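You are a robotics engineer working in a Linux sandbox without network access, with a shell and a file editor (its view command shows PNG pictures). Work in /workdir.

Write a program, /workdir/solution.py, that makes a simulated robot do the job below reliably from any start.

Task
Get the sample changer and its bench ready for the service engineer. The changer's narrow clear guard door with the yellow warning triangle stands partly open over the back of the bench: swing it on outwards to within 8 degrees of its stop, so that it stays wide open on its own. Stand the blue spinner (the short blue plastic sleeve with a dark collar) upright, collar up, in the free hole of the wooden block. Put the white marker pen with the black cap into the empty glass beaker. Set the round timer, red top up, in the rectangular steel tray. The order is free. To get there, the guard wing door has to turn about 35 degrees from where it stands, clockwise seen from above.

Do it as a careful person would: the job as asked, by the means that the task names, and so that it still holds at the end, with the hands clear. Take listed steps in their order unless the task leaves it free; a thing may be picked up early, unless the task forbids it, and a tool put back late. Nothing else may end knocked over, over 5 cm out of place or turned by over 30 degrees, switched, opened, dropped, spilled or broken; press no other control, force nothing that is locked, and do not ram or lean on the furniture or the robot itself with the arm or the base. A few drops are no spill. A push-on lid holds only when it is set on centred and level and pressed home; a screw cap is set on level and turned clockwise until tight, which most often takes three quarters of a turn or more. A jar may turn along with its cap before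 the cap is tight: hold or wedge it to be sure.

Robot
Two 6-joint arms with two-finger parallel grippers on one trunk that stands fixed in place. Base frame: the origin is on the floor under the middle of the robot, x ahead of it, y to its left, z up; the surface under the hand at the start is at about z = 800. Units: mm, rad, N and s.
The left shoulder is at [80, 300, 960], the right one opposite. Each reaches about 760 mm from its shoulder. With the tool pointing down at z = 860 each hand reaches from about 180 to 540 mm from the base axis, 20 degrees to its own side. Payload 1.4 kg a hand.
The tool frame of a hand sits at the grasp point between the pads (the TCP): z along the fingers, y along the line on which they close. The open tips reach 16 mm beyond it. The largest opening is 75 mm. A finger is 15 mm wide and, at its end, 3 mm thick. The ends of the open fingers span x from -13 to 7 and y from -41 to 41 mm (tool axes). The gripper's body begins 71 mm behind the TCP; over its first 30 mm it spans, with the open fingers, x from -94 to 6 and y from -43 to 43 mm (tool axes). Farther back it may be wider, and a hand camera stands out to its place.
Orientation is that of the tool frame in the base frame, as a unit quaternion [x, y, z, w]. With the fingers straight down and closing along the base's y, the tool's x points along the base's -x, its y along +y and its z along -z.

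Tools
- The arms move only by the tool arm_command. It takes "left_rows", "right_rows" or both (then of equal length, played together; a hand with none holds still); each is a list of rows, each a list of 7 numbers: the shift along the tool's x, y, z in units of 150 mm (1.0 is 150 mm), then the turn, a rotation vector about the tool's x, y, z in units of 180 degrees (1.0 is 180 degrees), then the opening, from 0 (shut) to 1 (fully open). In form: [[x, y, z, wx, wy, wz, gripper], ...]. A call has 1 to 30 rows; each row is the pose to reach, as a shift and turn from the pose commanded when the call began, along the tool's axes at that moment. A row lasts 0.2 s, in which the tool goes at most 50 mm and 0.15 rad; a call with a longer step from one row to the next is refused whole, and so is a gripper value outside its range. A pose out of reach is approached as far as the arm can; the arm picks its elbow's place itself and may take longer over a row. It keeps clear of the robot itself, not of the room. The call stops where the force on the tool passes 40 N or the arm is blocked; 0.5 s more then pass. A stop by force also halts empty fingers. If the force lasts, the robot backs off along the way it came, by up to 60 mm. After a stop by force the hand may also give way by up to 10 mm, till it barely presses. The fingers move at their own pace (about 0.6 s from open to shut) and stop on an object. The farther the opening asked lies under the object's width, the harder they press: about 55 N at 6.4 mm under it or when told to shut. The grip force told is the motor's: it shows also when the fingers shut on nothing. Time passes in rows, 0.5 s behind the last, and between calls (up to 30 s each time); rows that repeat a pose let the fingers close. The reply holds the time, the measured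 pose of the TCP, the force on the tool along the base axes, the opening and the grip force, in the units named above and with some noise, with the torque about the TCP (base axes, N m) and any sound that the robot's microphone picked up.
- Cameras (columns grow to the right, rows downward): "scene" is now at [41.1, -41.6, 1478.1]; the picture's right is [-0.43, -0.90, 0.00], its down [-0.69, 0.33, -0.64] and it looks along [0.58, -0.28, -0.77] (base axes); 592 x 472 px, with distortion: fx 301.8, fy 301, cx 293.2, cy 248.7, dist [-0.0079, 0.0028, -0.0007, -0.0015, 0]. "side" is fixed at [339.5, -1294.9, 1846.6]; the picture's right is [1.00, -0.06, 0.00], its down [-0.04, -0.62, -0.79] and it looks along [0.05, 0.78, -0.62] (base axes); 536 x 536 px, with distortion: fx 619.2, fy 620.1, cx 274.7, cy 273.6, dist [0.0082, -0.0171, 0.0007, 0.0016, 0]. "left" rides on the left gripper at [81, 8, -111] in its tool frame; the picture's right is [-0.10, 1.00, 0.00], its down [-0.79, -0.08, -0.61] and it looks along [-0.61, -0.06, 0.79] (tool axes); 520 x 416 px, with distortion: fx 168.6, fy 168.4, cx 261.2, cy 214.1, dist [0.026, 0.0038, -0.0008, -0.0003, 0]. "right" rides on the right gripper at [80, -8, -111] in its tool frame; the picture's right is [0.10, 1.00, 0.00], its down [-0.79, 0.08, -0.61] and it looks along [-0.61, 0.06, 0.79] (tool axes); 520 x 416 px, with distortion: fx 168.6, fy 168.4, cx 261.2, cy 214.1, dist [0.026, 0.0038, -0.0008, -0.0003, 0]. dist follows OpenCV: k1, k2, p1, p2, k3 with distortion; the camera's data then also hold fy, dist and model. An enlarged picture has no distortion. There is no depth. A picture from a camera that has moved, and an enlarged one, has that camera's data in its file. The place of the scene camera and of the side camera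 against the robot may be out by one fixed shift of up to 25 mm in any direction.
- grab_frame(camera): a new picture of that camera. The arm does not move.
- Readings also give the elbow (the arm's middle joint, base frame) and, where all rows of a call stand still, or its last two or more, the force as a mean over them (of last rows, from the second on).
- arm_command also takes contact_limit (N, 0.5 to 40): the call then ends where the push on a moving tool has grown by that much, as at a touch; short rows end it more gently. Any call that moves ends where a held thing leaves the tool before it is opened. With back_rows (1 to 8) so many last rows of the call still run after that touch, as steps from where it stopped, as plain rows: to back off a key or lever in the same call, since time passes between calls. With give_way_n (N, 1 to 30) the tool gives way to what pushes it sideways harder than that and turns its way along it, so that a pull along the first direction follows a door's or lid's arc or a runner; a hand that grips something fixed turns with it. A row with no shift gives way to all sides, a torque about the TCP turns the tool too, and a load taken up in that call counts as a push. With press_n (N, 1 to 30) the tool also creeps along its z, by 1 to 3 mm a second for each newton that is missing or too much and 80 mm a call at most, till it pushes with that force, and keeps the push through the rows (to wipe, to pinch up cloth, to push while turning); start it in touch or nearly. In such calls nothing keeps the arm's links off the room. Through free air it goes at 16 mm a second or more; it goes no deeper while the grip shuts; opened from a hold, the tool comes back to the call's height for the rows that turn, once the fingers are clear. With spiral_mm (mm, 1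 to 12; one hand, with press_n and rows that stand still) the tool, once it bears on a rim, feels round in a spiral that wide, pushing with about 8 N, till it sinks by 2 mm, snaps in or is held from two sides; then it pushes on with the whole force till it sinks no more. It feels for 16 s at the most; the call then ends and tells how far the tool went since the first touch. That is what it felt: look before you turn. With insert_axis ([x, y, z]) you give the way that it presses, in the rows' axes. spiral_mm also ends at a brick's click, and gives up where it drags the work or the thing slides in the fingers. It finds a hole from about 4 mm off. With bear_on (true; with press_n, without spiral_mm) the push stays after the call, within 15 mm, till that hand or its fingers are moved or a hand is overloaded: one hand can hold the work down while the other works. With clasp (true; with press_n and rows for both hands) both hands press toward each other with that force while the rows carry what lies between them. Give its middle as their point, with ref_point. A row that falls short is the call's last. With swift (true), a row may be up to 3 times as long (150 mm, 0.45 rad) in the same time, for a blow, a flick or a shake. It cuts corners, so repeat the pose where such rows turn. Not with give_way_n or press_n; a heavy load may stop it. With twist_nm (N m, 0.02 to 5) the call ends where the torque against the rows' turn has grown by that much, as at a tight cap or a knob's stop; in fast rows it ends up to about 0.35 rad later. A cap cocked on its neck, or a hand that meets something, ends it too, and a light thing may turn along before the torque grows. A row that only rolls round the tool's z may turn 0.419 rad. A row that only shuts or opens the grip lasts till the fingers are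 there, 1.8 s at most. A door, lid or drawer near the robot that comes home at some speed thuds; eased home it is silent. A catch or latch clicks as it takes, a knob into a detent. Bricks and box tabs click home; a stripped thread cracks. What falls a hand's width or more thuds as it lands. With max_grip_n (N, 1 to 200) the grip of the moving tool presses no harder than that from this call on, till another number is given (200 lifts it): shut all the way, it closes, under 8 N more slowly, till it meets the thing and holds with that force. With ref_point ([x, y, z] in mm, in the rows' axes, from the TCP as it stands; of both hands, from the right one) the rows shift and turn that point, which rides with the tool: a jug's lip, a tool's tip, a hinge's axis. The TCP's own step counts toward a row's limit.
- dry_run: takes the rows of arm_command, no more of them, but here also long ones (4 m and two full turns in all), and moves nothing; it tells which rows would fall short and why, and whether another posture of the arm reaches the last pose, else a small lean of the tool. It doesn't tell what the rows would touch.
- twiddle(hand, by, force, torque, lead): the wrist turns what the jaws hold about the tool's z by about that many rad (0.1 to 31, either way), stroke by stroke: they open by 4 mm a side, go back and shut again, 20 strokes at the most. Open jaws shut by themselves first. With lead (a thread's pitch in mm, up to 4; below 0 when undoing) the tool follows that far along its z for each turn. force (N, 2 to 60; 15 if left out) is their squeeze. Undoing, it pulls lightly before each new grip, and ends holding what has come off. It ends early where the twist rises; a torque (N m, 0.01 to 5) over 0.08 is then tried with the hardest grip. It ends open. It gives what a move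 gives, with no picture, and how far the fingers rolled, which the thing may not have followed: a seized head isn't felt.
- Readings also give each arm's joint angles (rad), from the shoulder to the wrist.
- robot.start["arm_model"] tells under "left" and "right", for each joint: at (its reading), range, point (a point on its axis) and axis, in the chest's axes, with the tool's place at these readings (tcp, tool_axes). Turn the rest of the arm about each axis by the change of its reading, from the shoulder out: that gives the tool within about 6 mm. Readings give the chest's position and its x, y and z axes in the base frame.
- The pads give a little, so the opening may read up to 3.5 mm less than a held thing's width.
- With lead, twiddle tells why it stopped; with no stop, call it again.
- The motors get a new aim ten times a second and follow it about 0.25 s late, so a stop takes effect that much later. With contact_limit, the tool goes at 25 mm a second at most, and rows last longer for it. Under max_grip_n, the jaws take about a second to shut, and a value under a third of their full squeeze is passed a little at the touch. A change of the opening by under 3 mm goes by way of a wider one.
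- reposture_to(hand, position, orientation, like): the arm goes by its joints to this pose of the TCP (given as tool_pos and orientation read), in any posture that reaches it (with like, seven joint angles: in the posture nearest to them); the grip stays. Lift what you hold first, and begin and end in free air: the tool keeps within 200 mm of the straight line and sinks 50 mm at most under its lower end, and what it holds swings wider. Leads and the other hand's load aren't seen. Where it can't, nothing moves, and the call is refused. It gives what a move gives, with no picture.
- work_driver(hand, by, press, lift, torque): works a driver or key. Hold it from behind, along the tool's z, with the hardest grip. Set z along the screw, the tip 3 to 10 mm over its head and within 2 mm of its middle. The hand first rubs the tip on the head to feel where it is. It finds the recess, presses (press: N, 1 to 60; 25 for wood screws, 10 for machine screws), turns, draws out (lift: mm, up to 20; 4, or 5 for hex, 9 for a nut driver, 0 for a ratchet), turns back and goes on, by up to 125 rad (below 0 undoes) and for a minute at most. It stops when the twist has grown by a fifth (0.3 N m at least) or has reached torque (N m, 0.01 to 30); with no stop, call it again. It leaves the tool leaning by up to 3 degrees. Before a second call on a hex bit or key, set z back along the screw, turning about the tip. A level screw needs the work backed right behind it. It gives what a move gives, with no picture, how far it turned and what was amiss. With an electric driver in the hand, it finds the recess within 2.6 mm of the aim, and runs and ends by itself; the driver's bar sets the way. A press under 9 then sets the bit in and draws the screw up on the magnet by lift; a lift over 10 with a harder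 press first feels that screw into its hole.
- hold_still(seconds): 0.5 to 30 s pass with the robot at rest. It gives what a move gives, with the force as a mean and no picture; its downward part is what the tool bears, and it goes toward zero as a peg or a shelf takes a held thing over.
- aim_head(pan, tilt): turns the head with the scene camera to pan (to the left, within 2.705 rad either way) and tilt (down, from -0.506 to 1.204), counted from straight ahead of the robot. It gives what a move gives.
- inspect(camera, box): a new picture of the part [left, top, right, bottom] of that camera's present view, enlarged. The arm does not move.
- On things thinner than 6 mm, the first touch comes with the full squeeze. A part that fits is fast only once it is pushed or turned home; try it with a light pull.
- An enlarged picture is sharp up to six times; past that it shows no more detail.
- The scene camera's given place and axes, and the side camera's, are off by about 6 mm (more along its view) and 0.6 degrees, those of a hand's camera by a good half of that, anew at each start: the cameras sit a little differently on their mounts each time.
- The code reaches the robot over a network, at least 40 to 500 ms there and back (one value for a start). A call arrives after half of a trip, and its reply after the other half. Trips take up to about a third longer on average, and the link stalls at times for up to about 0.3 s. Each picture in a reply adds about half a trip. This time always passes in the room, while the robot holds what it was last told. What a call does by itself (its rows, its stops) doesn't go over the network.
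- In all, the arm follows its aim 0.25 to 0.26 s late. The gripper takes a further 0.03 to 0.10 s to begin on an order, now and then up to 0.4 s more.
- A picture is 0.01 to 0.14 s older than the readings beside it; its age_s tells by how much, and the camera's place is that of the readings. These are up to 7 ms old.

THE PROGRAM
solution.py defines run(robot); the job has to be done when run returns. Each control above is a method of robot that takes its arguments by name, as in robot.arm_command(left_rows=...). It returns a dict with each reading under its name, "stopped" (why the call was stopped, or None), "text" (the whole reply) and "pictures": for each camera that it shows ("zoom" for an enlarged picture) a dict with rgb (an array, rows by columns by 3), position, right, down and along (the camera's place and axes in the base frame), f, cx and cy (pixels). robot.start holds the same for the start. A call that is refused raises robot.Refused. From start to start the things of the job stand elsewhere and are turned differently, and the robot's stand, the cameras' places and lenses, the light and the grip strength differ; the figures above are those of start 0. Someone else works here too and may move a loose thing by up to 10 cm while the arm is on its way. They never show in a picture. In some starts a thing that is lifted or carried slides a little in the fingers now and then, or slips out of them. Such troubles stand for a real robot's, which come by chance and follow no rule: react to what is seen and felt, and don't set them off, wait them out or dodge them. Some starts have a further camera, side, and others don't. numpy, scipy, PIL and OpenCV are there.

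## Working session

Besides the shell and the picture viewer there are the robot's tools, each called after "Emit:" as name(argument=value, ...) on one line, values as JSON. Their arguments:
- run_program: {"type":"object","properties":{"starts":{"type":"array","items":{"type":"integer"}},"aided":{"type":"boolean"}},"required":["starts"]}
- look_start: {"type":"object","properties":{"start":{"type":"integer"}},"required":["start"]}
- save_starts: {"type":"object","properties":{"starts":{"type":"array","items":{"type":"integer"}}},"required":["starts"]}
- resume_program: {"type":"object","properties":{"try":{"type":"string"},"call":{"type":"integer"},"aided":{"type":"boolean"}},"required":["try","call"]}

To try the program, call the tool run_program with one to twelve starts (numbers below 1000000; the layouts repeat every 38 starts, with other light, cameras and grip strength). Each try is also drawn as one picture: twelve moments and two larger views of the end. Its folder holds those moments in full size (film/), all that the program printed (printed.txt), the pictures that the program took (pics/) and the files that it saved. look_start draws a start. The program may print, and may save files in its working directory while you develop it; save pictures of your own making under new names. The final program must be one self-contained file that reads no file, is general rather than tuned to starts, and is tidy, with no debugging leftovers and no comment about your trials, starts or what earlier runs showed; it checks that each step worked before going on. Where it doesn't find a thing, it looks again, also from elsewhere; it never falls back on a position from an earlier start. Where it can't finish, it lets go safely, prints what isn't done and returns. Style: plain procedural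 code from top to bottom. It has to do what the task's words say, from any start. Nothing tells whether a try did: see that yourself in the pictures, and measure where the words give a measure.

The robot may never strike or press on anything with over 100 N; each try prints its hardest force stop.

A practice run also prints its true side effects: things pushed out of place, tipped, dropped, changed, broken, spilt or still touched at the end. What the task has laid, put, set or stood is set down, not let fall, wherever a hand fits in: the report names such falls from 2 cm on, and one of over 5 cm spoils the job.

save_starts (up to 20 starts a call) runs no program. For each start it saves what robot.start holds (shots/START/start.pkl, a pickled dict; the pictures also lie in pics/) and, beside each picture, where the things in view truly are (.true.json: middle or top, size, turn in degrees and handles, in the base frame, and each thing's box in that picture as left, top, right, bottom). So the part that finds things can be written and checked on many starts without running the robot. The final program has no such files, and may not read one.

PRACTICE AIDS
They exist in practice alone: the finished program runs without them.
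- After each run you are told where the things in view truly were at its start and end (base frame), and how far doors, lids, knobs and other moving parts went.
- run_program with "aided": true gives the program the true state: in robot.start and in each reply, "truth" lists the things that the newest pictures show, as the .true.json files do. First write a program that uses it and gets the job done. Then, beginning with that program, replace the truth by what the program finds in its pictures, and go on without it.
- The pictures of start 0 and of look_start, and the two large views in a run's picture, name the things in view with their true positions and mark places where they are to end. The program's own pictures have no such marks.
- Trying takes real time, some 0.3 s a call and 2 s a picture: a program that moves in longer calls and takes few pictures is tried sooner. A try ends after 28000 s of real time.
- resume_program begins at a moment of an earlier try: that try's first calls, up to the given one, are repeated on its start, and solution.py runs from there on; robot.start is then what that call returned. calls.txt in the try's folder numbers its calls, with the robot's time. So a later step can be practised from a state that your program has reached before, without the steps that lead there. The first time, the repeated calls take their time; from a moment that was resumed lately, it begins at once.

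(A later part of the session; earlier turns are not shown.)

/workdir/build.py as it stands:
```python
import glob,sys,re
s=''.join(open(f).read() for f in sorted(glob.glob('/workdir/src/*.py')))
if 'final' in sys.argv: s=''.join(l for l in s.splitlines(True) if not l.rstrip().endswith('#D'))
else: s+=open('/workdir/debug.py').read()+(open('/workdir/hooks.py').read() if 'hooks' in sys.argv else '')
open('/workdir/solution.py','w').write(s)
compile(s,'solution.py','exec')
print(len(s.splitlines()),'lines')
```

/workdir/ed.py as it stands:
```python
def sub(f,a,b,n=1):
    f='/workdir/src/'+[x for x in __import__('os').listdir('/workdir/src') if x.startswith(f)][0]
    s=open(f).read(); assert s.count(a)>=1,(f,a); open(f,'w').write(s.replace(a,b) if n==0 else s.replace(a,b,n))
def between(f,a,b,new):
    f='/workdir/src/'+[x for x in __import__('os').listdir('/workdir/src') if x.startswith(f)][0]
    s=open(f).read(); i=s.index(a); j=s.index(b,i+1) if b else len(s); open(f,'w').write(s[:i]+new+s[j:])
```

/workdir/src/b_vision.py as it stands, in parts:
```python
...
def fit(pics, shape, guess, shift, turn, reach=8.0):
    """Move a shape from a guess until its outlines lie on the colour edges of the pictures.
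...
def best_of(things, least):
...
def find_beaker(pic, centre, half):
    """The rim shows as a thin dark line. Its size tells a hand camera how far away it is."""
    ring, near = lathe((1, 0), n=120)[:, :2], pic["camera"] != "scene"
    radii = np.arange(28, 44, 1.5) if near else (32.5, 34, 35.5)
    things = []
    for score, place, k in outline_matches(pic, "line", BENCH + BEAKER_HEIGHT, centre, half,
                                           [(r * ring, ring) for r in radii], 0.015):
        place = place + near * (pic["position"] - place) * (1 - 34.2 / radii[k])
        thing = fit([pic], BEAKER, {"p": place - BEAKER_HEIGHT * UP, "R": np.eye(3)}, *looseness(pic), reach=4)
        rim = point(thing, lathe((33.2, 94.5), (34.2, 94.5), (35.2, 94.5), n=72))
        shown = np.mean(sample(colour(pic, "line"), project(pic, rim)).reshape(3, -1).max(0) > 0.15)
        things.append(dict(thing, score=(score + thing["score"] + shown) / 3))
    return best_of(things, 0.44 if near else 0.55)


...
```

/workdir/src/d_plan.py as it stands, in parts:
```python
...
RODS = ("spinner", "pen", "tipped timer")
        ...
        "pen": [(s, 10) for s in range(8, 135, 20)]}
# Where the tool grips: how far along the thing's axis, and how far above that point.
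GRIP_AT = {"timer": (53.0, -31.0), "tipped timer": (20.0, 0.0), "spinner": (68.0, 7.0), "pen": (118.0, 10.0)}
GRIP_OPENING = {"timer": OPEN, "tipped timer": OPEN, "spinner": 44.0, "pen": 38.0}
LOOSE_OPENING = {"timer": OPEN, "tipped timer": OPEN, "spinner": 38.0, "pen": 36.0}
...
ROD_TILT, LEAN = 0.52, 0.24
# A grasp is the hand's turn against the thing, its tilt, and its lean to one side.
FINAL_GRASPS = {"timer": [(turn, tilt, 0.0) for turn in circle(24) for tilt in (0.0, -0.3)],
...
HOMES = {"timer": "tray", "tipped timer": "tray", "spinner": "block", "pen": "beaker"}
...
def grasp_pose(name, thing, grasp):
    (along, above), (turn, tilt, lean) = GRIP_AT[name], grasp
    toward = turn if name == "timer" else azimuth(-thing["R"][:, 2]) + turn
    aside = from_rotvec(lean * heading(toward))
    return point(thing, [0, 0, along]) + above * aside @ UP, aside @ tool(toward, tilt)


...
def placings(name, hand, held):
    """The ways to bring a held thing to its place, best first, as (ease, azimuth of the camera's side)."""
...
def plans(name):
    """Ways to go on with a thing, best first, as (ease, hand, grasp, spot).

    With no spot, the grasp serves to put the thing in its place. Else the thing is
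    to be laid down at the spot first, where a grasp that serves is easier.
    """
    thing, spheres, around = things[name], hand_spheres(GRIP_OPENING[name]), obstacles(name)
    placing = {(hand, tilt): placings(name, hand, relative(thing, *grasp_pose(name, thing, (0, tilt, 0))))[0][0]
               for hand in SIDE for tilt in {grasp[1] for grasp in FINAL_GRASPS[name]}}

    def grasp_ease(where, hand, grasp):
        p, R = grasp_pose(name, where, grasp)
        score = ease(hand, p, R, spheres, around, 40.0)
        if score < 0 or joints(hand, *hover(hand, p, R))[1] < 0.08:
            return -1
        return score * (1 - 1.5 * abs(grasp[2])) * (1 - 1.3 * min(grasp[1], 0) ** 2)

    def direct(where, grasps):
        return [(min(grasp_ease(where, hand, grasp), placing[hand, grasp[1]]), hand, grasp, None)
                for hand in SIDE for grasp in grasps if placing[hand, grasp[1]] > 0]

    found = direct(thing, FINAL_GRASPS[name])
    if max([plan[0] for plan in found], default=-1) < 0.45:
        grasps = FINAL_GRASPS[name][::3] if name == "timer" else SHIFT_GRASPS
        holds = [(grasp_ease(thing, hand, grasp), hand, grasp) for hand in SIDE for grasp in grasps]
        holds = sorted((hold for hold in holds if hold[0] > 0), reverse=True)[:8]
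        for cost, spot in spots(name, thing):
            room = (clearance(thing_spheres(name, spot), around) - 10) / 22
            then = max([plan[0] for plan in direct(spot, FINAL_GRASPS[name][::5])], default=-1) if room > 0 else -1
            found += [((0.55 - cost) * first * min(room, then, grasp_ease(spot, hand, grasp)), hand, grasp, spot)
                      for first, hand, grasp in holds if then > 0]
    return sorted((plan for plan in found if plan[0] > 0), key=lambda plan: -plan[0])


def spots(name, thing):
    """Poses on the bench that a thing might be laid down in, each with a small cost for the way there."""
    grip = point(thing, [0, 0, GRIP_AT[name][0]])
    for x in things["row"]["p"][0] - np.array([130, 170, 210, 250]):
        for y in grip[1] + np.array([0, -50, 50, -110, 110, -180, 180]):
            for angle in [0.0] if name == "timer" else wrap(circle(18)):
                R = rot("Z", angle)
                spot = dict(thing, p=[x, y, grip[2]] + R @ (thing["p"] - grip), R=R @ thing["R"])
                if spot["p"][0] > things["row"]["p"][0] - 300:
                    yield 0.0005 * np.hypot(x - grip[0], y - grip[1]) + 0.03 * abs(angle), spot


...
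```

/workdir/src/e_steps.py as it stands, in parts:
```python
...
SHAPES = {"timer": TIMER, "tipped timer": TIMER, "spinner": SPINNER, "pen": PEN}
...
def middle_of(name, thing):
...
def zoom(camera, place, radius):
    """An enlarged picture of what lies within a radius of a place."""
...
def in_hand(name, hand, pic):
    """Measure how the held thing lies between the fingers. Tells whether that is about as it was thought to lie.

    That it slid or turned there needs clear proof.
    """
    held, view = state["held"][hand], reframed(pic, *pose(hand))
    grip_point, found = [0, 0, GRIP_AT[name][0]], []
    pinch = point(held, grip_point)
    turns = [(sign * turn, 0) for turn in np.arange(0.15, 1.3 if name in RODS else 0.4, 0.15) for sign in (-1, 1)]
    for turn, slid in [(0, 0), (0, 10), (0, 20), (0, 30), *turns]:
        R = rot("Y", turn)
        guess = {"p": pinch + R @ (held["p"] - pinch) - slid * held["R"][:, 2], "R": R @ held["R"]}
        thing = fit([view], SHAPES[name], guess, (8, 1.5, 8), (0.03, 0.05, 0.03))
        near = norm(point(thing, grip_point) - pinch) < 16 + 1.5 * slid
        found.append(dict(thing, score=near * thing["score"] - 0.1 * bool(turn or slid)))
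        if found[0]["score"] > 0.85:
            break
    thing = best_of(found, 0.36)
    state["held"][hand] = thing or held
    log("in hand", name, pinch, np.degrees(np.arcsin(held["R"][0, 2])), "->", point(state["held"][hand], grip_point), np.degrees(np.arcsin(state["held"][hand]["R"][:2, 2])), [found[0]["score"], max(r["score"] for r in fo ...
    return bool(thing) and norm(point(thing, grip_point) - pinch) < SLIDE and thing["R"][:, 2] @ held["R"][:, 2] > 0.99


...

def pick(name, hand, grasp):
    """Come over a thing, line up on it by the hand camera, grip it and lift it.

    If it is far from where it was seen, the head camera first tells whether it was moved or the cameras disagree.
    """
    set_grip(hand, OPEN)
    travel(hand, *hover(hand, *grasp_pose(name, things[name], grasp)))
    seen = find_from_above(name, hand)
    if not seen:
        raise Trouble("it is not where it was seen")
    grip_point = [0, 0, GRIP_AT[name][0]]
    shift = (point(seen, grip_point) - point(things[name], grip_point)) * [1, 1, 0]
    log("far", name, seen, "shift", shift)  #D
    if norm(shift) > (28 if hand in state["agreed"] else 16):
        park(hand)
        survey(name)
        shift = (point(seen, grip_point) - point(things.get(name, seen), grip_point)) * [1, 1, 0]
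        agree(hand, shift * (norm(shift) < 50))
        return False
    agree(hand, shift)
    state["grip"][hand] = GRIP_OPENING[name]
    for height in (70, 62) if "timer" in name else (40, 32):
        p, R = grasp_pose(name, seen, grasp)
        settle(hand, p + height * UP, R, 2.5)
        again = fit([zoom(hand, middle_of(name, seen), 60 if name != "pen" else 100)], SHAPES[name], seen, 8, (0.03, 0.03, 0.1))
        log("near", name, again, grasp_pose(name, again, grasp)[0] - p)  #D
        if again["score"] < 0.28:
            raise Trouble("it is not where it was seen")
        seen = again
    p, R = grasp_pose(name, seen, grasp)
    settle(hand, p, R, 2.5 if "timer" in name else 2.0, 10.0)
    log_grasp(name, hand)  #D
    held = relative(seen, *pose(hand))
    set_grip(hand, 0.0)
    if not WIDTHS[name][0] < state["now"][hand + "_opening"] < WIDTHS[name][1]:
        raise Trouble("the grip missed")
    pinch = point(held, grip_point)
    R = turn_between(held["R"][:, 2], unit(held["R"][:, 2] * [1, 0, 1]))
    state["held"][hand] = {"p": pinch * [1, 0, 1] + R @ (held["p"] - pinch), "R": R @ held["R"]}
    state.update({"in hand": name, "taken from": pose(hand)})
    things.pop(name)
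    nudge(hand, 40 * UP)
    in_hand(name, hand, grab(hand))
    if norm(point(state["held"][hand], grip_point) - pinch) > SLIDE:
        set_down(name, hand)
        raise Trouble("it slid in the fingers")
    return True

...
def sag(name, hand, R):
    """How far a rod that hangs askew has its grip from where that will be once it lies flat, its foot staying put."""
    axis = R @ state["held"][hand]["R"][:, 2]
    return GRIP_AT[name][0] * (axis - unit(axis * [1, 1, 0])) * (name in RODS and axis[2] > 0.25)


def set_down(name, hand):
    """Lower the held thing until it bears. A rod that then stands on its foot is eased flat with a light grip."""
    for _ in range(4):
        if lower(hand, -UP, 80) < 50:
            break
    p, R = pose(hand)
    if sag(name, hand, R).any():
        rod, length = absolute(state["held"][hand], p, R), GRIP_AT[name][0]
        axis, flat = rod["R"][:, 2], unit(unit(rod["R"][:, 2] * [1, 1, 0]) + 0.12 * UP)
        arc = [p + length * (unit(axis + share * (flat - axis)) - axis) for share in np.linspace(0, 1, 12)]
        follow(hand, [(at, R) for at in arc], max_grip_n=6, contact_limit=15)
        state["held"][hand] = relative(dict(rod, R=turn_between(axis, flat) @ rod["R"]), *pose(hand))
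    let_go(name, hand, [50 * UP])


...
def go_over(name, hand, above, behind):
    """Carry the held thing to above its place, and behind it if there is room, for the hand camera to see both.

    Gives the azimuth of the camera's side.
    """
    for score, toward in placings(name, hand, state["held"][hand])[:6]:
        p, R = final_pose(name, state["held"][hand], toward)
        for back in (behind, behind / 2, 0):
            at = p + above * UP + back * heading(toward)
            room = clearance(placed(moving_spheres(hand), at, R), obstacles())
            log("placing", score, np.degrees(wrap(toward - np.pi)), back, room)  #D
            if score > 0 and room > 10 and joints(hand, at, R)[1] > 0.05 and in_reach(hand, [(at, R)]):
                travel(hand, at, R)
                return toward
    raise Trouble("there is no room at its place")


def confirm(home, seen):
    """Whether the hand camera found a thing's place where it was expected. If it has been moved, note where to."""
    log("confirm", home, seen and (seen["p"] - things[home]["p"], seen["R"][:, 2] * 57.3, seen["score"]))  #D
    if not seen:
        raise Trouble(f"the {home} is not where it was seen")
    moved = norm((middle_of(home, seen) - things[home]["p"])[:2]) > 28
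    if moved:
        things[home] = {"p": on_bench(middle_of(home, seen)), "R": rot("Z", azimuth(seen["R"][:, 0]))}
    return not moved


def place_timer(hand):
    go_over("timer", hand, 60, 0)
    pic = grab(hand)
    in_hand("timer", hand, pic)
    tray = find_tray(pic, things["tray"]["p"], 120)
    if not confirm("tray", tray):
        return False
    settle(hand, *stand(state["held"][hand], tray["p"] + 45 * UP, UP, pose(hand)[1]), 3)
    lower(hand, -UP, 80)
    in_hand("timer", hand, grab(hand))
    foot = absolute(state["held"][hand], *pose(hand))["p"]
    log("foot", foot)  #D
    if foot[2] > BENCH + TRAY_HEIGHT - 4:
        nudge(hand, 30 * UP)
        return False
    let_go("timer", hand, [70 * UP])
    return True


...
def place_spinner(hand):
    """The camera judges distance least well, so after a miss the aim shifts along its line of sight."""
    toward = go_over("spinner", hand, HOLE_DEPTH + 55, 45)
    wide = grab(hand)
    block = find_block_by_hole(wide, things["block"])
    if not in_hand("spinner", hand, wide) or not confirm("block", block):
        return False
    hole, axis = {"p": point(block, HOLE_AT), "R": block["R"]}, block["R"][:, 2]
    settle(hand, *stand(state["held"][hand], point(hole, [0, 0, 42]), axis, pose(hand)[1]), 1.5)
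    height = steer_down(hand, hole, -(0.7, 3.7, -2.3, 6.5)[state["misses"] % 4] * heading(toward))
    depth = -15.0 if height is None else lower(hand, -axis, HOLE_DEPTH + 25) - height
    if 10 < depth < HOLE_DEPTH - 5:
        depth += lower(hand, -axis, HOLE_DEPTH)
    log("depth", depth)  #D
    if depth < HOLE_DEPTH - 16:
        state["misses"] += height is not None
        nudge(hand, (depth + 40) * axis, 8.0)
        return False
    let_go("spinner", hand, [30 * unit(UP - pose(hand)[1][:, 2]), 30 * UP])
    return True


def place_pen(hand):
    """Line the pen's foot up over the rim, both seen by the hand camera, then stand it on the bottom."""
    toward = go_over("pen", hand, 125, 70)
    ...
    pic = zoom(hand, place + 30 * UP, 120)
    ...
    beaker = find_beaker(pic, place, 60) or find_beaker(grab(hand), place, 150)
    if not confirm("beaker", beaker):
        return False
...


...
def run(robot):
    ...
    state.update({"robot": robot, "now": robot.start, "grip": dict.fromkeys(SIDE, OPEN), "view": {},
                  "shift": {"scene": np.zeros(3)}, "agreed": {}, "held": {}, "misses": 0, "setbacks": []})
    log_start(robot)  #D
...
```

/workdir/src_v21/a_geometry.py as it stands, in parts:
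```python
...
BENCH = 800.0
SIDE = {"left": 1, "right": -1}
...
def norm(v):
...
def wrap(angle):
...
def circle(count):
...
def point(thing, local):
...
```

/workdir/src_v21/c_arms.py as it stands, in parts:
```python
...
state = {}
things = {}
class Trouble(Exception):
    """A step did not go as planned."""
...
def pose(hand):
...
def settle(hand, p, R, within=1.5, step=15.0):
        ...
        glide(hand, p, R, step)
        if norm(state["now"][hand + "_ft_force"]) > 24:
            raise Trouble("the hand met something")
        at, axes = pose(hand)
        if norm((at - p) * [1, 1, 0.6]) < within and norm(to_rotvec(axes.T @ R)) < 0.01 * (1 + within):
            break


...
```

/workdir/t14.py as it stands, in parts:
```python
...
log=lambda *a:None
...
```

```bash
cd /workdir && cp -r src src_v22 && cat > e14.py <<'EOF'
from ed import *
# 1 beaker
sub('b','''        things.append(dict(thing, score=(score + thing["score"] + shown) / 3))
    return best_of(things, 0.44 if near else 0.55)''','''        astray = near * norm((thing["p"] - centre)[:2])
        things.append(dict(thing, score=(score + thing["score"] + shown) / 3 - 0.0005 * astray))
    return best_of(things, 0.37 if near else 0.55)''')
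# 2 blind
sub('e','''    for score, toward in placings(name, hand, state["held"][hand])[:6]:
''','''    blind = [toward for home, toward in state["blind"] if home == HOMES[name]]
    options = [(score * 0.5 ** sum(abs(wrap(toward - other)) < 0.3 for other in blind), toward)
               for score, toward in placings(name, hand, state["held"][hand])]
    for score, toward in sorted(options, reverse=True)[:6]:
''')
between('e','def confirm(','    moved = norm(','''def confirm(home, seen, toward):
    """Whether the hand camera found a thing's place where it was expected. If it has been moved, note where to.

    A place that does not show is looked at once more from another side.
    """
    log("confirm", home, seen and (seen["p"] - things[home]["p"], seen["R"][:, 2] * 57.3, seen["score"]))  #D
    if not seen:
        state["blind"].append((home, toward))
        if sum(home == other for other, _ in state["blind"]) % 2 == 0:
            raise Trouble(f"the {home} is not where it was seen")
        return False
''')
sub('e','''    go_over("timer", hand, 60, 0)''','''    toward = go_over("timer", hand, 60, 0)''')
sub('e','confirm("tray", tray)','confirm("tray", tray, toward)')
sub('e','confirm("block", block)','confirm("block", block, toward)')
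sub('e','confirm("beaker", beaker)','confirm("beaker", beaker, toward)')
sub('e','"misses": 0, "setbacks": []})','"misses": 0, "setbacks": [], "blind": []})')
# 4 stations
between('d','# Where the tool grips','GRIP_OPENING =','''# Where the tool may grip: how far along the thing's axis, and how far above that point. The first serves to place it.
GRIPS = {"timer": [(53.0, -31.0)], "tipped timer": [(20.0, 0.0)], "spinner": [(68.0, 7.0), (30.0, 10.0)],
         "pen": [(118.0, 10.0), (67.0, 10.0)]}
''')
between('d','# A grasp is the hand','HOMES =','''# A grasp is the hand's turn against the thing, its tilt, its lean to one side, and which of the grips it takes.
FINAL_GRASPS = {"timer": [(turn, tilt, 0.0, 0) for turn in circle(24) for tilt in (0.0, -0.3)],
                "tipped timer": [(0.0, 0.65, 0.0, 0)],
                "spinner": [(0.0, ROD_TILT, 0.0, 0)], "pen": [(0.0, ROD_TILT, 0.0, 0)]}
SHIFT_GRASPS = {name: [(turn, tilt, lean, grip) for turn in (0.0, np.pi) for tilt in (0.0, -0.3, 0.3, -0.5)
                       for lean in (0.0, -0.3, 0.3) for grip in range(len(GRIPS[name]))] for name in RODS}
SHIFT_GRASPS["timer"] = FINAL_GRASPS["timer"][::3]
''')
sub('d','''    (along, above), (turn, tilt, lean) = GRIP_AT[name], grasp
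''','''    turn, tilt, lean, grip = grasp
    along, above = GRIPS[name][grip]
''')
sub('d','(0, tilt, 0))))','(0, tilt, 0, 0))))')
sub('d','''(1 - 1.3 * min(grasp[1], 0) ** 2)''','''(1 - 1.3 * min(grasp[1], 0) ** 2) * (1 - 0.15 * grasp[3])''')
sub('d','''        grasps = FINAL_GRASPS[name][::3] if name == "timer" else SHIFT_GRASPS
        holds = [(grasp_ease(thing, hand, grasp), hand, grasp) for hand in SIDE for grasp in grasps]
''','''        holds = [(grasp_ease(thing, hand, grasp), hand, grasp) for hand in SIDE for grasp in SHIFT_GRASPS[name]]
''')
sub('d','reverse=True)[:8]\n        for cost','reverse=True)[:12]\n        for cost')
sub('d','point(thing, [0, 0, GRIP_AT[name][0]])','point(thing, [0, 0, GRIPS[name][0][0]])')
sub('e','grip_point, found = [0, 0, GRIP_AT[name][0]], []','grip_point, found = [0, 0, state["gripped at"]], []')
sub('e','    grip_point = [0, 0, GRIP_AT[name][0]]\n','    grip_point = [0, 0, GRIPS[name][grasp[3]][0]]\n')
sub('e','state.update({"in hand": name, ','state.update({"in hand": name, "gripped at": grip_point[2], ')
sub('e','return GRIP_AT[name][0] * (axis','return state["gripped at"] * (axis')
sub('e','p, R), GRIP_AT[name][0]\n','p, R), state["gripped at"]\n')
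# 3 pen height
sub('e','''        again = fit([zoom(hand, middle_of(name, seen), 60 if name != "pen" else 100)], SHAPES[name], seen, 8, (0.03, 0.03, 0.1))
''','''        pic = zoom(hand, middle_of(name, seen), 100 if name == "pen" else 60)
        again = fit([pic], SHAPES[name], seen, 8, (0.03, 0.03, 0.1))
''')
sub('e','''        seen = again
    p, R = grasp''','''        seen = no_higher(again, grip_point, pic, BENCH + 16) if name == "pen" else again
    p, R = grasp''')
sub('e','''def pick(name, hand, grasp):''','''def no_higher(thing, local, pic, height):
    """A thing moved along the line of sight till a point of it is low enough. The pen's clip makes it seem nearer."""
    place = point(thing, local)
    sight = place - pic["position"]
    return dict(thing, p=thing["p"] + sight * min(height - place[2], 0) / sight[2])


def pick(name, hand, grasp):''')
# 5 settle
sub('c','''        if norm(state["now"][hand + "_ft_force"]) > 24:
            raise Trouble("the hand met something")
        at, axes = pose(hand)
''','''        at, axes = pose(hand)
        if norm(state["now"][hand + "_ft_force"]) > 24 or at[2] - p[2] > 27:
            raise Trouble("the hand met something")
''')
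EOF
python3 e14.py && grep -n GRIP_AT src/*.py t14.py t42.py; python3 build.py; cat t42.py; cat t14.py
```

```text
t14.py:16:    if spot: s+=' ->%s az%.0f'%((point(spot,[0,0,GRIP_AT[n][0]])-point(things[n],[0,0,GRIP_AT[n][0]]))[:2],np.degrees(azimuth(-spot['R'][:,2])));things[n]=spot;s+=' then '+show(n,plans(n))
t42.py:35:    info={k:(point(things[k],[0,0,GRIP_AT[k][0]])-things['row']['p'])[:2].round() for k in left}
1552 lines
from t14 import *
from multiprocessing import Pool
def solve(n,depth=0):
    P=plans(n)
    if not P: return None
    e,h,g,spot=P[0]
    if spot and depth<3:
        things[n]=spot; r=solve(n,depth+1)
        return r and [e]+r
    return None if spot else [e]
def free(n):
    th=things[n]
    sp=thing_spheres(n,th) if n in BULK else np.array([[*point(th,[0,0,40]),38]]) if n=='beaker' else np.array([[*point(th,[x,y,10]),5] for x in np.linspace(-97,97,9) for y in np.linspace(-62,62,7)])
    if n=='timer': sp[:,3]=32
    return clearance(sp,obstacles(n))>GAP and sp[:,0].min()>things['row']['p'][0]-310 and sp[:,0].max()<things['row']['p'][0]
GAP=float(sys.argv[2]) if len(sys.argv)>2 else 10
def one(seed):
    rng=np.random.default_rng(seed);d=L[seed%38]
    while 1:
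        setup(d);n=rng.choice(['spinner','pen','timer','beaker','tray','spinner','pen'])
        sh=rng.uniform(40,100)*heading(rng.uniform(0,6.3));things[n]=dict(things[n],p=things[n]['p']+sh)
        if n in('spinner','pen') and seed%2:
            R=rot('Z',rng.uniform(-3.1,3.1));m=point(things[n],[0,0,50]);things[n]={'p':m+R@(things[n]['p']-m),'R':R@things[n]['R']}
        if free(n): break
    left=['timer','spinner','pen'];res={}
    for _ in range(3):
        for k in left:
            keep=things[k];r=solve(k)
            if r:
                res[k]=min(r);left.remove(k);things.pop(k)
                if k=='timer': things[k]=dict(things['tray'])
                else: things['filled '+HOMES[k]]=things[HOMES[k]]
                break
            things[k]=keep
    info={k:(point(things[k],[0,0,GRIP_AT[k][0]])-things['row']['p'])[:2].round() for k in left}
    az={k:round(np.degrees(azimuth(-things[k]['R'][:,2]))) for k in left if k!='timer'}
    return seed,d['i'],n,sh[:2].round(),left,info,az,(things['beaker']['p']-things['row']['p'])[:2].round(),things['row']['p'][:2],min(res.values(),default=0)
if __name__=='__main__':
    with Pool(2) as p: R=p.map(one,range(int(sys.argv[1])))
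    bad=[r for r in R if r[4]]
    for r in bad: print(*r[:-1])
    print(len(bad),len(R),'tight',sum(r[-1]<0.1 for r in R if not r[4]))
import glob,pickle,time,sys
log=lambda *a:None
for f in sorted(glob.glob('/workdir/src/[a-d]_*.py')): exec(open(f).read())
np.set_printoptions(precision=0,suppress=True,linewidth=200)
L=pickle.load(open('layouts.pkl','rb'))
def setup(d):
    things.clear();o=np.array([d['piv'][0]-816,d['piv'][1],0])
    things['block']={'p':np.array([520,-50,800.])+o,'R':rot('Z',-np.pi/2)};things['row']=dict(things['block'])
    things['spinner']={'p':np.array([350,-49,808.])+o,'R':lying(np.pi,.09)}
    things['pen']={'p':np.array([270,137.5,809.])+o,'R':lying(-np.pi/2)}
    things['beaker']={'p':on_bench(d['beaker']),'R':np.eye(3)};things['timer']={'p':on_bench(d['timer']),'R':np.eye(3)}
    things['tray']={'p':on_bench(d['tray']),'R':rot('Z',np.radians(d['trayyaw']))}
def show(n,P):
    if not P: return n[:3]+' NONE'
    e,h,g,spot=P[0];s='%s %.2f %s t%.0f/%.0f/%.0f'%(n[:3],e,h[0],*np.degrees(g))
    if spot: s+=' ->%s az%.0f'%((point(spot,[0,0,GRIP_AT[n][0]])-point(things[n],[0,0,GRIP_AT[n][0]]))[:2],np.degrees(azimuth(-spot['R'][:,2])));things[n]=spot;s+=' then '+show(n,plans(n))
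    else:
        pl=placings(n,h,relative(things[n],*grasp_pose(n,things[n],g)))[0];s+=' pl %.2f@%.0f'%(pl[0],np.degrees(wrap(pl[1]-np.pi)))
    return s
if __name__=='__main__':
  for d in L:
    setup(d);t0=time.time();s=''
    for n in('timer','spinner','pen'):
        s+=' | '+show(n,plans(n))
        if n=='timer': things[n]=dict(things['tray'])
        else: things.pop(n)
    print('%2d'%d['i'],s,'%.1fs'%(time.time()-t0))
```

```bash
cd /workdir && sed -i 's/GRIP_AT\[\([nk]\)\]\[0\]/GRIPS[\1][0][0]/g; s/\*np.degrees(g))/*np.degrees(g[:3]))+" g%d"%g[3]/' t14.py t42.py && time python3 t14.py | cut -c1-230
```

```text
 0  | tim 0.84 r t165/0/0 g0 pl 0.92@22 | spi 0.57 r t180/0/0 g0 ->[ 28. -50.] az100 then spi 1.16 r t0/30/0 g0 pl 1.16@45 | pen 0.68 l t0/0/0 g0 ->[40.  0.] az110 then pen 1.13 r t0/30/0 g0 pl 1.18@83 1.0s
 1  | tim 1.06 r t255/-17/0 g0 pl 1.18@-60 | spi 0.43 r t180/-17/0 g0 ->[-12. -50.] az-40 then spi 1.16 r t0/30/0 g0 pl 1.16@45 | pen 0.67 l t0/0/0 g0 ->[  0. -50.] az110 then pen 1.13 r t0/30/0 g0 pl 1.18@68 0.8s
 2  | tim 1.04 r t270/-17/0 g0 pl 1.17@38 | spi 0.54 r t180/0/0 g0 ->[  68. -110.] az-40 then spi 1.16 r t0/30/0 g0 pl 1.16@45 | pen 1.12 l t0/30/0 g0 pl 1.18@30 0.6s
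 3  | tim 1.06 r t255/-17/0 g0 pl 1.18@-68 | spi 0.17 r t180/-17/0 g0 ->[-12. -50.] az100 then spi 1.13 r t0/30/0 g0 pl 1.16@45 | pen 0.67 l t0/0/0 g0 ->[40. 50.] az50 then pen 1.14 l t0/30/0 g0 pl 1.18@-8 0.9s
 4  | tim 1.06 r t195/-17/0 g0 pl 1.18@-15 | spi 0.17 r t180/0/-17 g0 ->[ 68. -50.] az-20 then spi 0.97 r t0/30/0 g0 pl 1.16@45 | pen 0.86 l t0/30/0 g0 pl 1.18@22 0.4s
 5  | tim 0.98 r t105/0/0 g0 pl 0.98@8 | spi 0.54 r t180/0/0 g0 ->[  68. -110.] az-40 then spi 1.16 r t0/30/0 g0 pl 1.16@45 | pen 1.12 l t0/30/0 g0 pl 1.18@15 0.5s
 6  | tim 1.03 r t270/-17/0 g0 pl 1.18@8 | spi 0.40 r t180/0/0 g0 ->[  28. -110.] az-60 then spi 1.16 r t0/30/0 g0 pl 1.16@30 | pen 0.68 r t180/0/0 g0 ->[ 40. -50.] az130 then pen 1.17 r t0/30/0 g0 pl 1.18@75 0.9s
 7  | tim 1.06 r t225/-17/0 g0 pl 1.17@45 | spi 0.61 l t180/0/0 g0 ->[28.  0.] az60 then spi 1.16 l t0/30/0 g0 pl 1.16@22 | pen 1.16 l t0/30/0 g0 pl 1.18@38 0.5s
 8  | tim 1.06 r t240/-17/0 g0 pl 1.18@-15 | spi 0.17 r t180/-17/0 g0 ->[-12. -50.] az100 then spi 1.13 r t0/30/0 g0 pl 1.16@45 | pen 0.67 r t180/0/0 g0 ->[ 40. -50.] az130 then pen 1.15 r t0/30/0 g0 pl 1.18@75 0.9s
 9  | tim 1.06 r t165/-17/0 g0 pl 1.18@45 | spi 0.56 r t180/0/0 g0 ->[  28. -110.] az-60 then spi 1.16 r t0/30/0 g0 pl 1.16@45 | pen 0.67 l t0/0/0 g0 ->[40.  0.] az50 then pen 1.11 l t0/30/0 g0 pl 1.18@22 0.8s
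10  | tim 1.06 r t285/-17/0 g0 pl 1.17@15 | spi 0.56 r t180/0/0 g0 ->[  28. -110.] az-60 then spi 1.16 r t0/30/0 g0 pl 1.16@45 | pen 0.70 l t0/0/0 g0 ->[40.  0.] az130 then pen 1.17 r t0/30/0 g0 pl 1.17@52 0.9s
11  | tim 1.06 r t180/-17/0 g0 pl 1.17@-75 | spi 0.49 l t180/0/0 g0 ->[ 28. -50.] az60 then spi 1.15 l t0/30/0 g0 pl 1.16@22 | pen 1.16 l t0/30/0 g0 pl 1.18@30 0.4s
12  | tim 1.02 r t270/-17/0 g0 pl 1.17@-98 | spi 0.56 r t180/0/0 g0 ->[  28. -110.] az-60 then spi 1.16 r t0/30/0 g0 pl 1.16@45 | pen 0.68 r t180/0/0 g0 ->[ 40. -50.] az130 then pen 1.18 r t0/30/0 g0 pl 1.18@75 0.9s
13  | tim 1.06 r t135/-17/0 g0 pl 1.17@-22 | spi 0.49 r t180/-17/0 g0 ->[-12. -50.] az-40 then spi 1.16 r t0/30/0 g0 pl 1.16@45 | pen 0.70 l t0/0/0 g0 ->[0. 0.] az50 then pen 1.13 l t0/30/0 g0 pl 1.18@-15 0.9s
14  | tim 0.96 r t90/0/0 g0 pl 0.96@-22 | spi 0.56 r t180/0/0 g0 ->[  28. -110.] az-60 then spi 1.16 r t0/30/0 g0 pl 1.16@45 | pen 0.67 l t0/0/0 g0 ->[40.  0.] az50 then pen 1.11 l t0/30/0 g0 pl 1.18@15 1.1s
15  | tim 1.06 r t135/-17/0 g0 pl 1.18@-60 | spi 0.40 r t180/-17/0 g0 ->[-12. -50.] az-40 then spi 1.16 r t0/30/0 g0 pl 1.16@45 | pen 0.26 l t0/17/0 g0 ->[  0. 110.] az50 then pen 1.18 l t0/30/0 g0 pl 1.18@0 0.7s
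16  | tim 1.06 r t240/-17/0 g0 pl 1.17@8 | spi 0.54 r t180/0/0 g0 ->[  68. -110.] az-40 then spi 1.16 r t0/30/0 g0 pl 1.16@45 | pen 1.12 l t0/30/0 g0 pl 1.18@15 0.5s
17  | tim 0.97 r t135/0/0 g0 pl 0.97@30 | spi 0.56 r t180/0/0 g0 ->[  28. -110.] az-60 then spi 1.16 r t0/30/0 g0 pl 1.16@45 | pen 0.67 l t0/0/0 g0 ->[80. 50.] az50 then pen 1.17 l t0/30/0 g0 pl 1.18@-52 0.9s
18  | tim 0.96 r t165/0/0 g0 pl 0.96@8 | spi 0.56 r t180/0/0 g0 ->[  28. -110.] az-60 then spi 1.16 r t0/30/0 g0 pl 1.16@45 | pen 0.67 l t0/0/0 g0 ->[40.  0.] az50 then pen 1.11 l t0/30/0 g0 pl 1.18@22 0.9s
19  | tim 0.98 r t165/0/0 g0 pl 0.98@-82 | spi 0.54 r t180/0/0 g0 ->[  68. -110.] az-40 then spi 1.16 r t0/30/0 g0 pl 1.16@45 | pen 1.12 l t0/30/0 g0 pl 1.18@15 0.5s
20  | tim 1.05 l t105/-17/0 g0 pl 1.13@-8 | spi 0.50 l t180/0/0 g0 ->[28.  0.] az60 then spi 0.95 l t0/30/0 g0 pl 0.95@15 | pen 1.16 l t0/30/0 g0 pl 1.18@38 0.4s
21  | tim 0.91 r t165/0/0 g0 pl 0.91@-68 | spi 0.56 r t180/0/0 g0 ->[  28. -110.] az-60 then spi 1.16 r t0/30/0 g0 pl 1.16@38 | pen 0.68 l t0/0/0 g0 ->[40.  0.] az130 then pen 1.17 r t0/30/0 g0 pl 1.18@60 0.9s
22  | tim 1.06 r t165/-17/0 g0 pl 1.18@-68 | spi 0.17 l t180/-17/0 g0 ->[  68. -110.] az-20 then spi 1.14 r t0/30/0 g0 pl 1.16@45 | pen 1.16 l t0/30/0 g0 pl 1.18@22 0.5s
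23  | tim 1.06 r t210/-17/0 g0 pl 1.18@22 | spi 0.60 r t180/0/0 g0 ->[-12. -50.] az-40 then spi 1.16 r t0/30/0 g0 pl 1.16@45 | pen 0.67 l t0/0/0 g0 ->[ 0. 50.] az70 then pen 1.12 l t0/30/0 g0 pl 1.18@8 0.9s
24  | tim 1.06 r t120/-17/0 g0 pl 1.18@-45 | spi 0.49 r t180/-17/0 g0 ->[-12. -50.] az-40 then spi 1.16 r t0/30/0 g0 pl 1.16@45 | pen 0.70 l t0/0/0 g0 ->[0. 0.] az50 then pen 1.13 l t0/30/0 g0 pl 1.18@-22 0.9s
25  | tim 1.06 r t255/-17/0 g0 pl 1.18@0 | spi 0.59 r t180/0/0 g0 ->[-12. -50.] az-40 then spi 1.14 r t0/30/0 g0 pl 1.16@45 | pen 0.71 r t180/0/0 g0 ->[0. 0.] az110 then pen 1.13 r t0/30/0 g0 pl 1.18@45 0.9s
26  | tim 1.06 r t270/-17/0 g0 pl 1.17@-22 | spi 0.61 l t180/0/0 g0 ->[28.  0.] az60 then spi 1.16 l t0/30/0 g0 pl 1.16@22 | pen 1.16 l t0/30/0 g0 pl 1.18@30 0.5s
27  | tim 1.06 r t210/-17/0 g0 pl 1.18@68 | spi 0.17 l t180/-17/0 g0 ->[  68. -110.] az-20 then spi 1.14 r t0/30/0 g0 pl 1.16@45 | pen 1.16 l t0/30/0 g0 pl 1.18@22 0.5s
28  | tim 1.06 r t195/-17/0 g0 pl 1.14@-60 | spi 0.54 r t180/0/0 g0 ->[  68. -110.] az-40 then spi 1.16 r t0/30/0 g0 pl 1.16@45 | pen 1.12 l t0/30/0 g0 pl 1.18@38 0.6s
29  | tim 1.06 r t120/-17/0 g0 pl 1.18@38 | spi 0.59 r t180/0/0 g0 ->[-12. -50.] az-40 then spi 1.14 r t0/30/0 g0 pl 1.16@45 | pen 0.71 r t180/0/0 g0 ->[0. 0.] az110 then pen 1.13 r t0/30/0 g0 pl 1.13@52 0.9s
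30  | tim 1.06 r t165/-17/0 g0 pl 1.17@-30 | spi 0.56 r t180/0/0 g0 ->[  28. -110.] az-60 then spi 1.16 r t0/30/0 g0 pl 1.16@45 | pen 0.68 r t180/0/0 g0 ->[ 40. -50.] az130 then pen 1.18 r t0/30/0 g0 pl 1.18@75 0.9s
31  | tim 0.92 r t150/0/0 g0 pl 0.92@-15 | spi 0.19 r t180/0/-17 g0 ->[ 68. -50.] az-20 then spi 0.95 r t0/30/0 g0 pl 1.16@45 | pen 0.86 l t0/30/0 g0 pl 1.18@8 0.5s
32  | tim 1.06 r t120/-17/0 g0 pl 1.17@0 | spi 0.49 r t180/-17/0 g0 ->[-12. -50.] az-40 then spi 1.14 r t0/30/0 g0 pl 1.16@45 | pen 0.70 r t180/0/0 g0 ->[0. 0.] az110 then pen 1.12 r t0/30/0 g0 pl 1.18@68 0.8s
33  | tim 1.05 r t255/-17/0 g0 pl 1.16@-105 | spi 0.60 r t180/0/0 g0 ->[-12. -50.] az-40 then spi 1.16 r t0/30/0 g0 pl 1.16@45 | pen 0.70 l t0/0/0 g0 ->[0. 0.] az50 then pen 1.13 l t0/30/0 g0 pl 1.18@30 0.8s
34  | tim 1.06 r t120/-17/0 g0 pl 1.17@0 | spi 0.24 r t180/-17/0 g1 ->[-12. -50.] az100 then spi 1.13 r t0/30/0 g0 pl 1.16@45 | pen 0.67 l t0/0/0 g0 ->[40. 50.] az70 then pen 1.12 l t0/30/0 g0 pl 1.18@-8 0.9s
35  | tim 1.06 r t270/-17/0 g0 pl 1.17@15 | spi 0.56 r t180/0/0 g0 ->[  28. -110.] az-60 then spi 1.16 r t0/30/0 g0 pl 1.16@45 | pen 0.67 l t0/0/0 g0 ->[40.  0.] az50 then pen 1.11 l t0/30/0 g0 pl 1.18@22 0.9s
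36  | tim 1.06 r t225/-17/0 g0 pl 1.17@-52 | spi 0.56 r t180/0/0 g0 ->[  28. -110.] az-60 then spi 1.16 r t0/30/0 g0 pl 1.16@45 | pen 0.69 l t0/0/0 g0 ->[40.  0.] az130 then pen 1.18 r t0/30/0 g0 pl 1.18@60 1.0s
37  | tim 0.70 r t135/0/0 g0 pl 0.70@0 | spi 0.54 r t180/0/0 g0 ->[  68. -110.] az-40 then spi 1.16 r t0/30/0 g0 pl 1.16@45 | pen 1.12 l t0/30/0 g0 pl 1.18@22 0.6s
real	0m28.717s
user	0m28.829s
sys	0m0.039s
```

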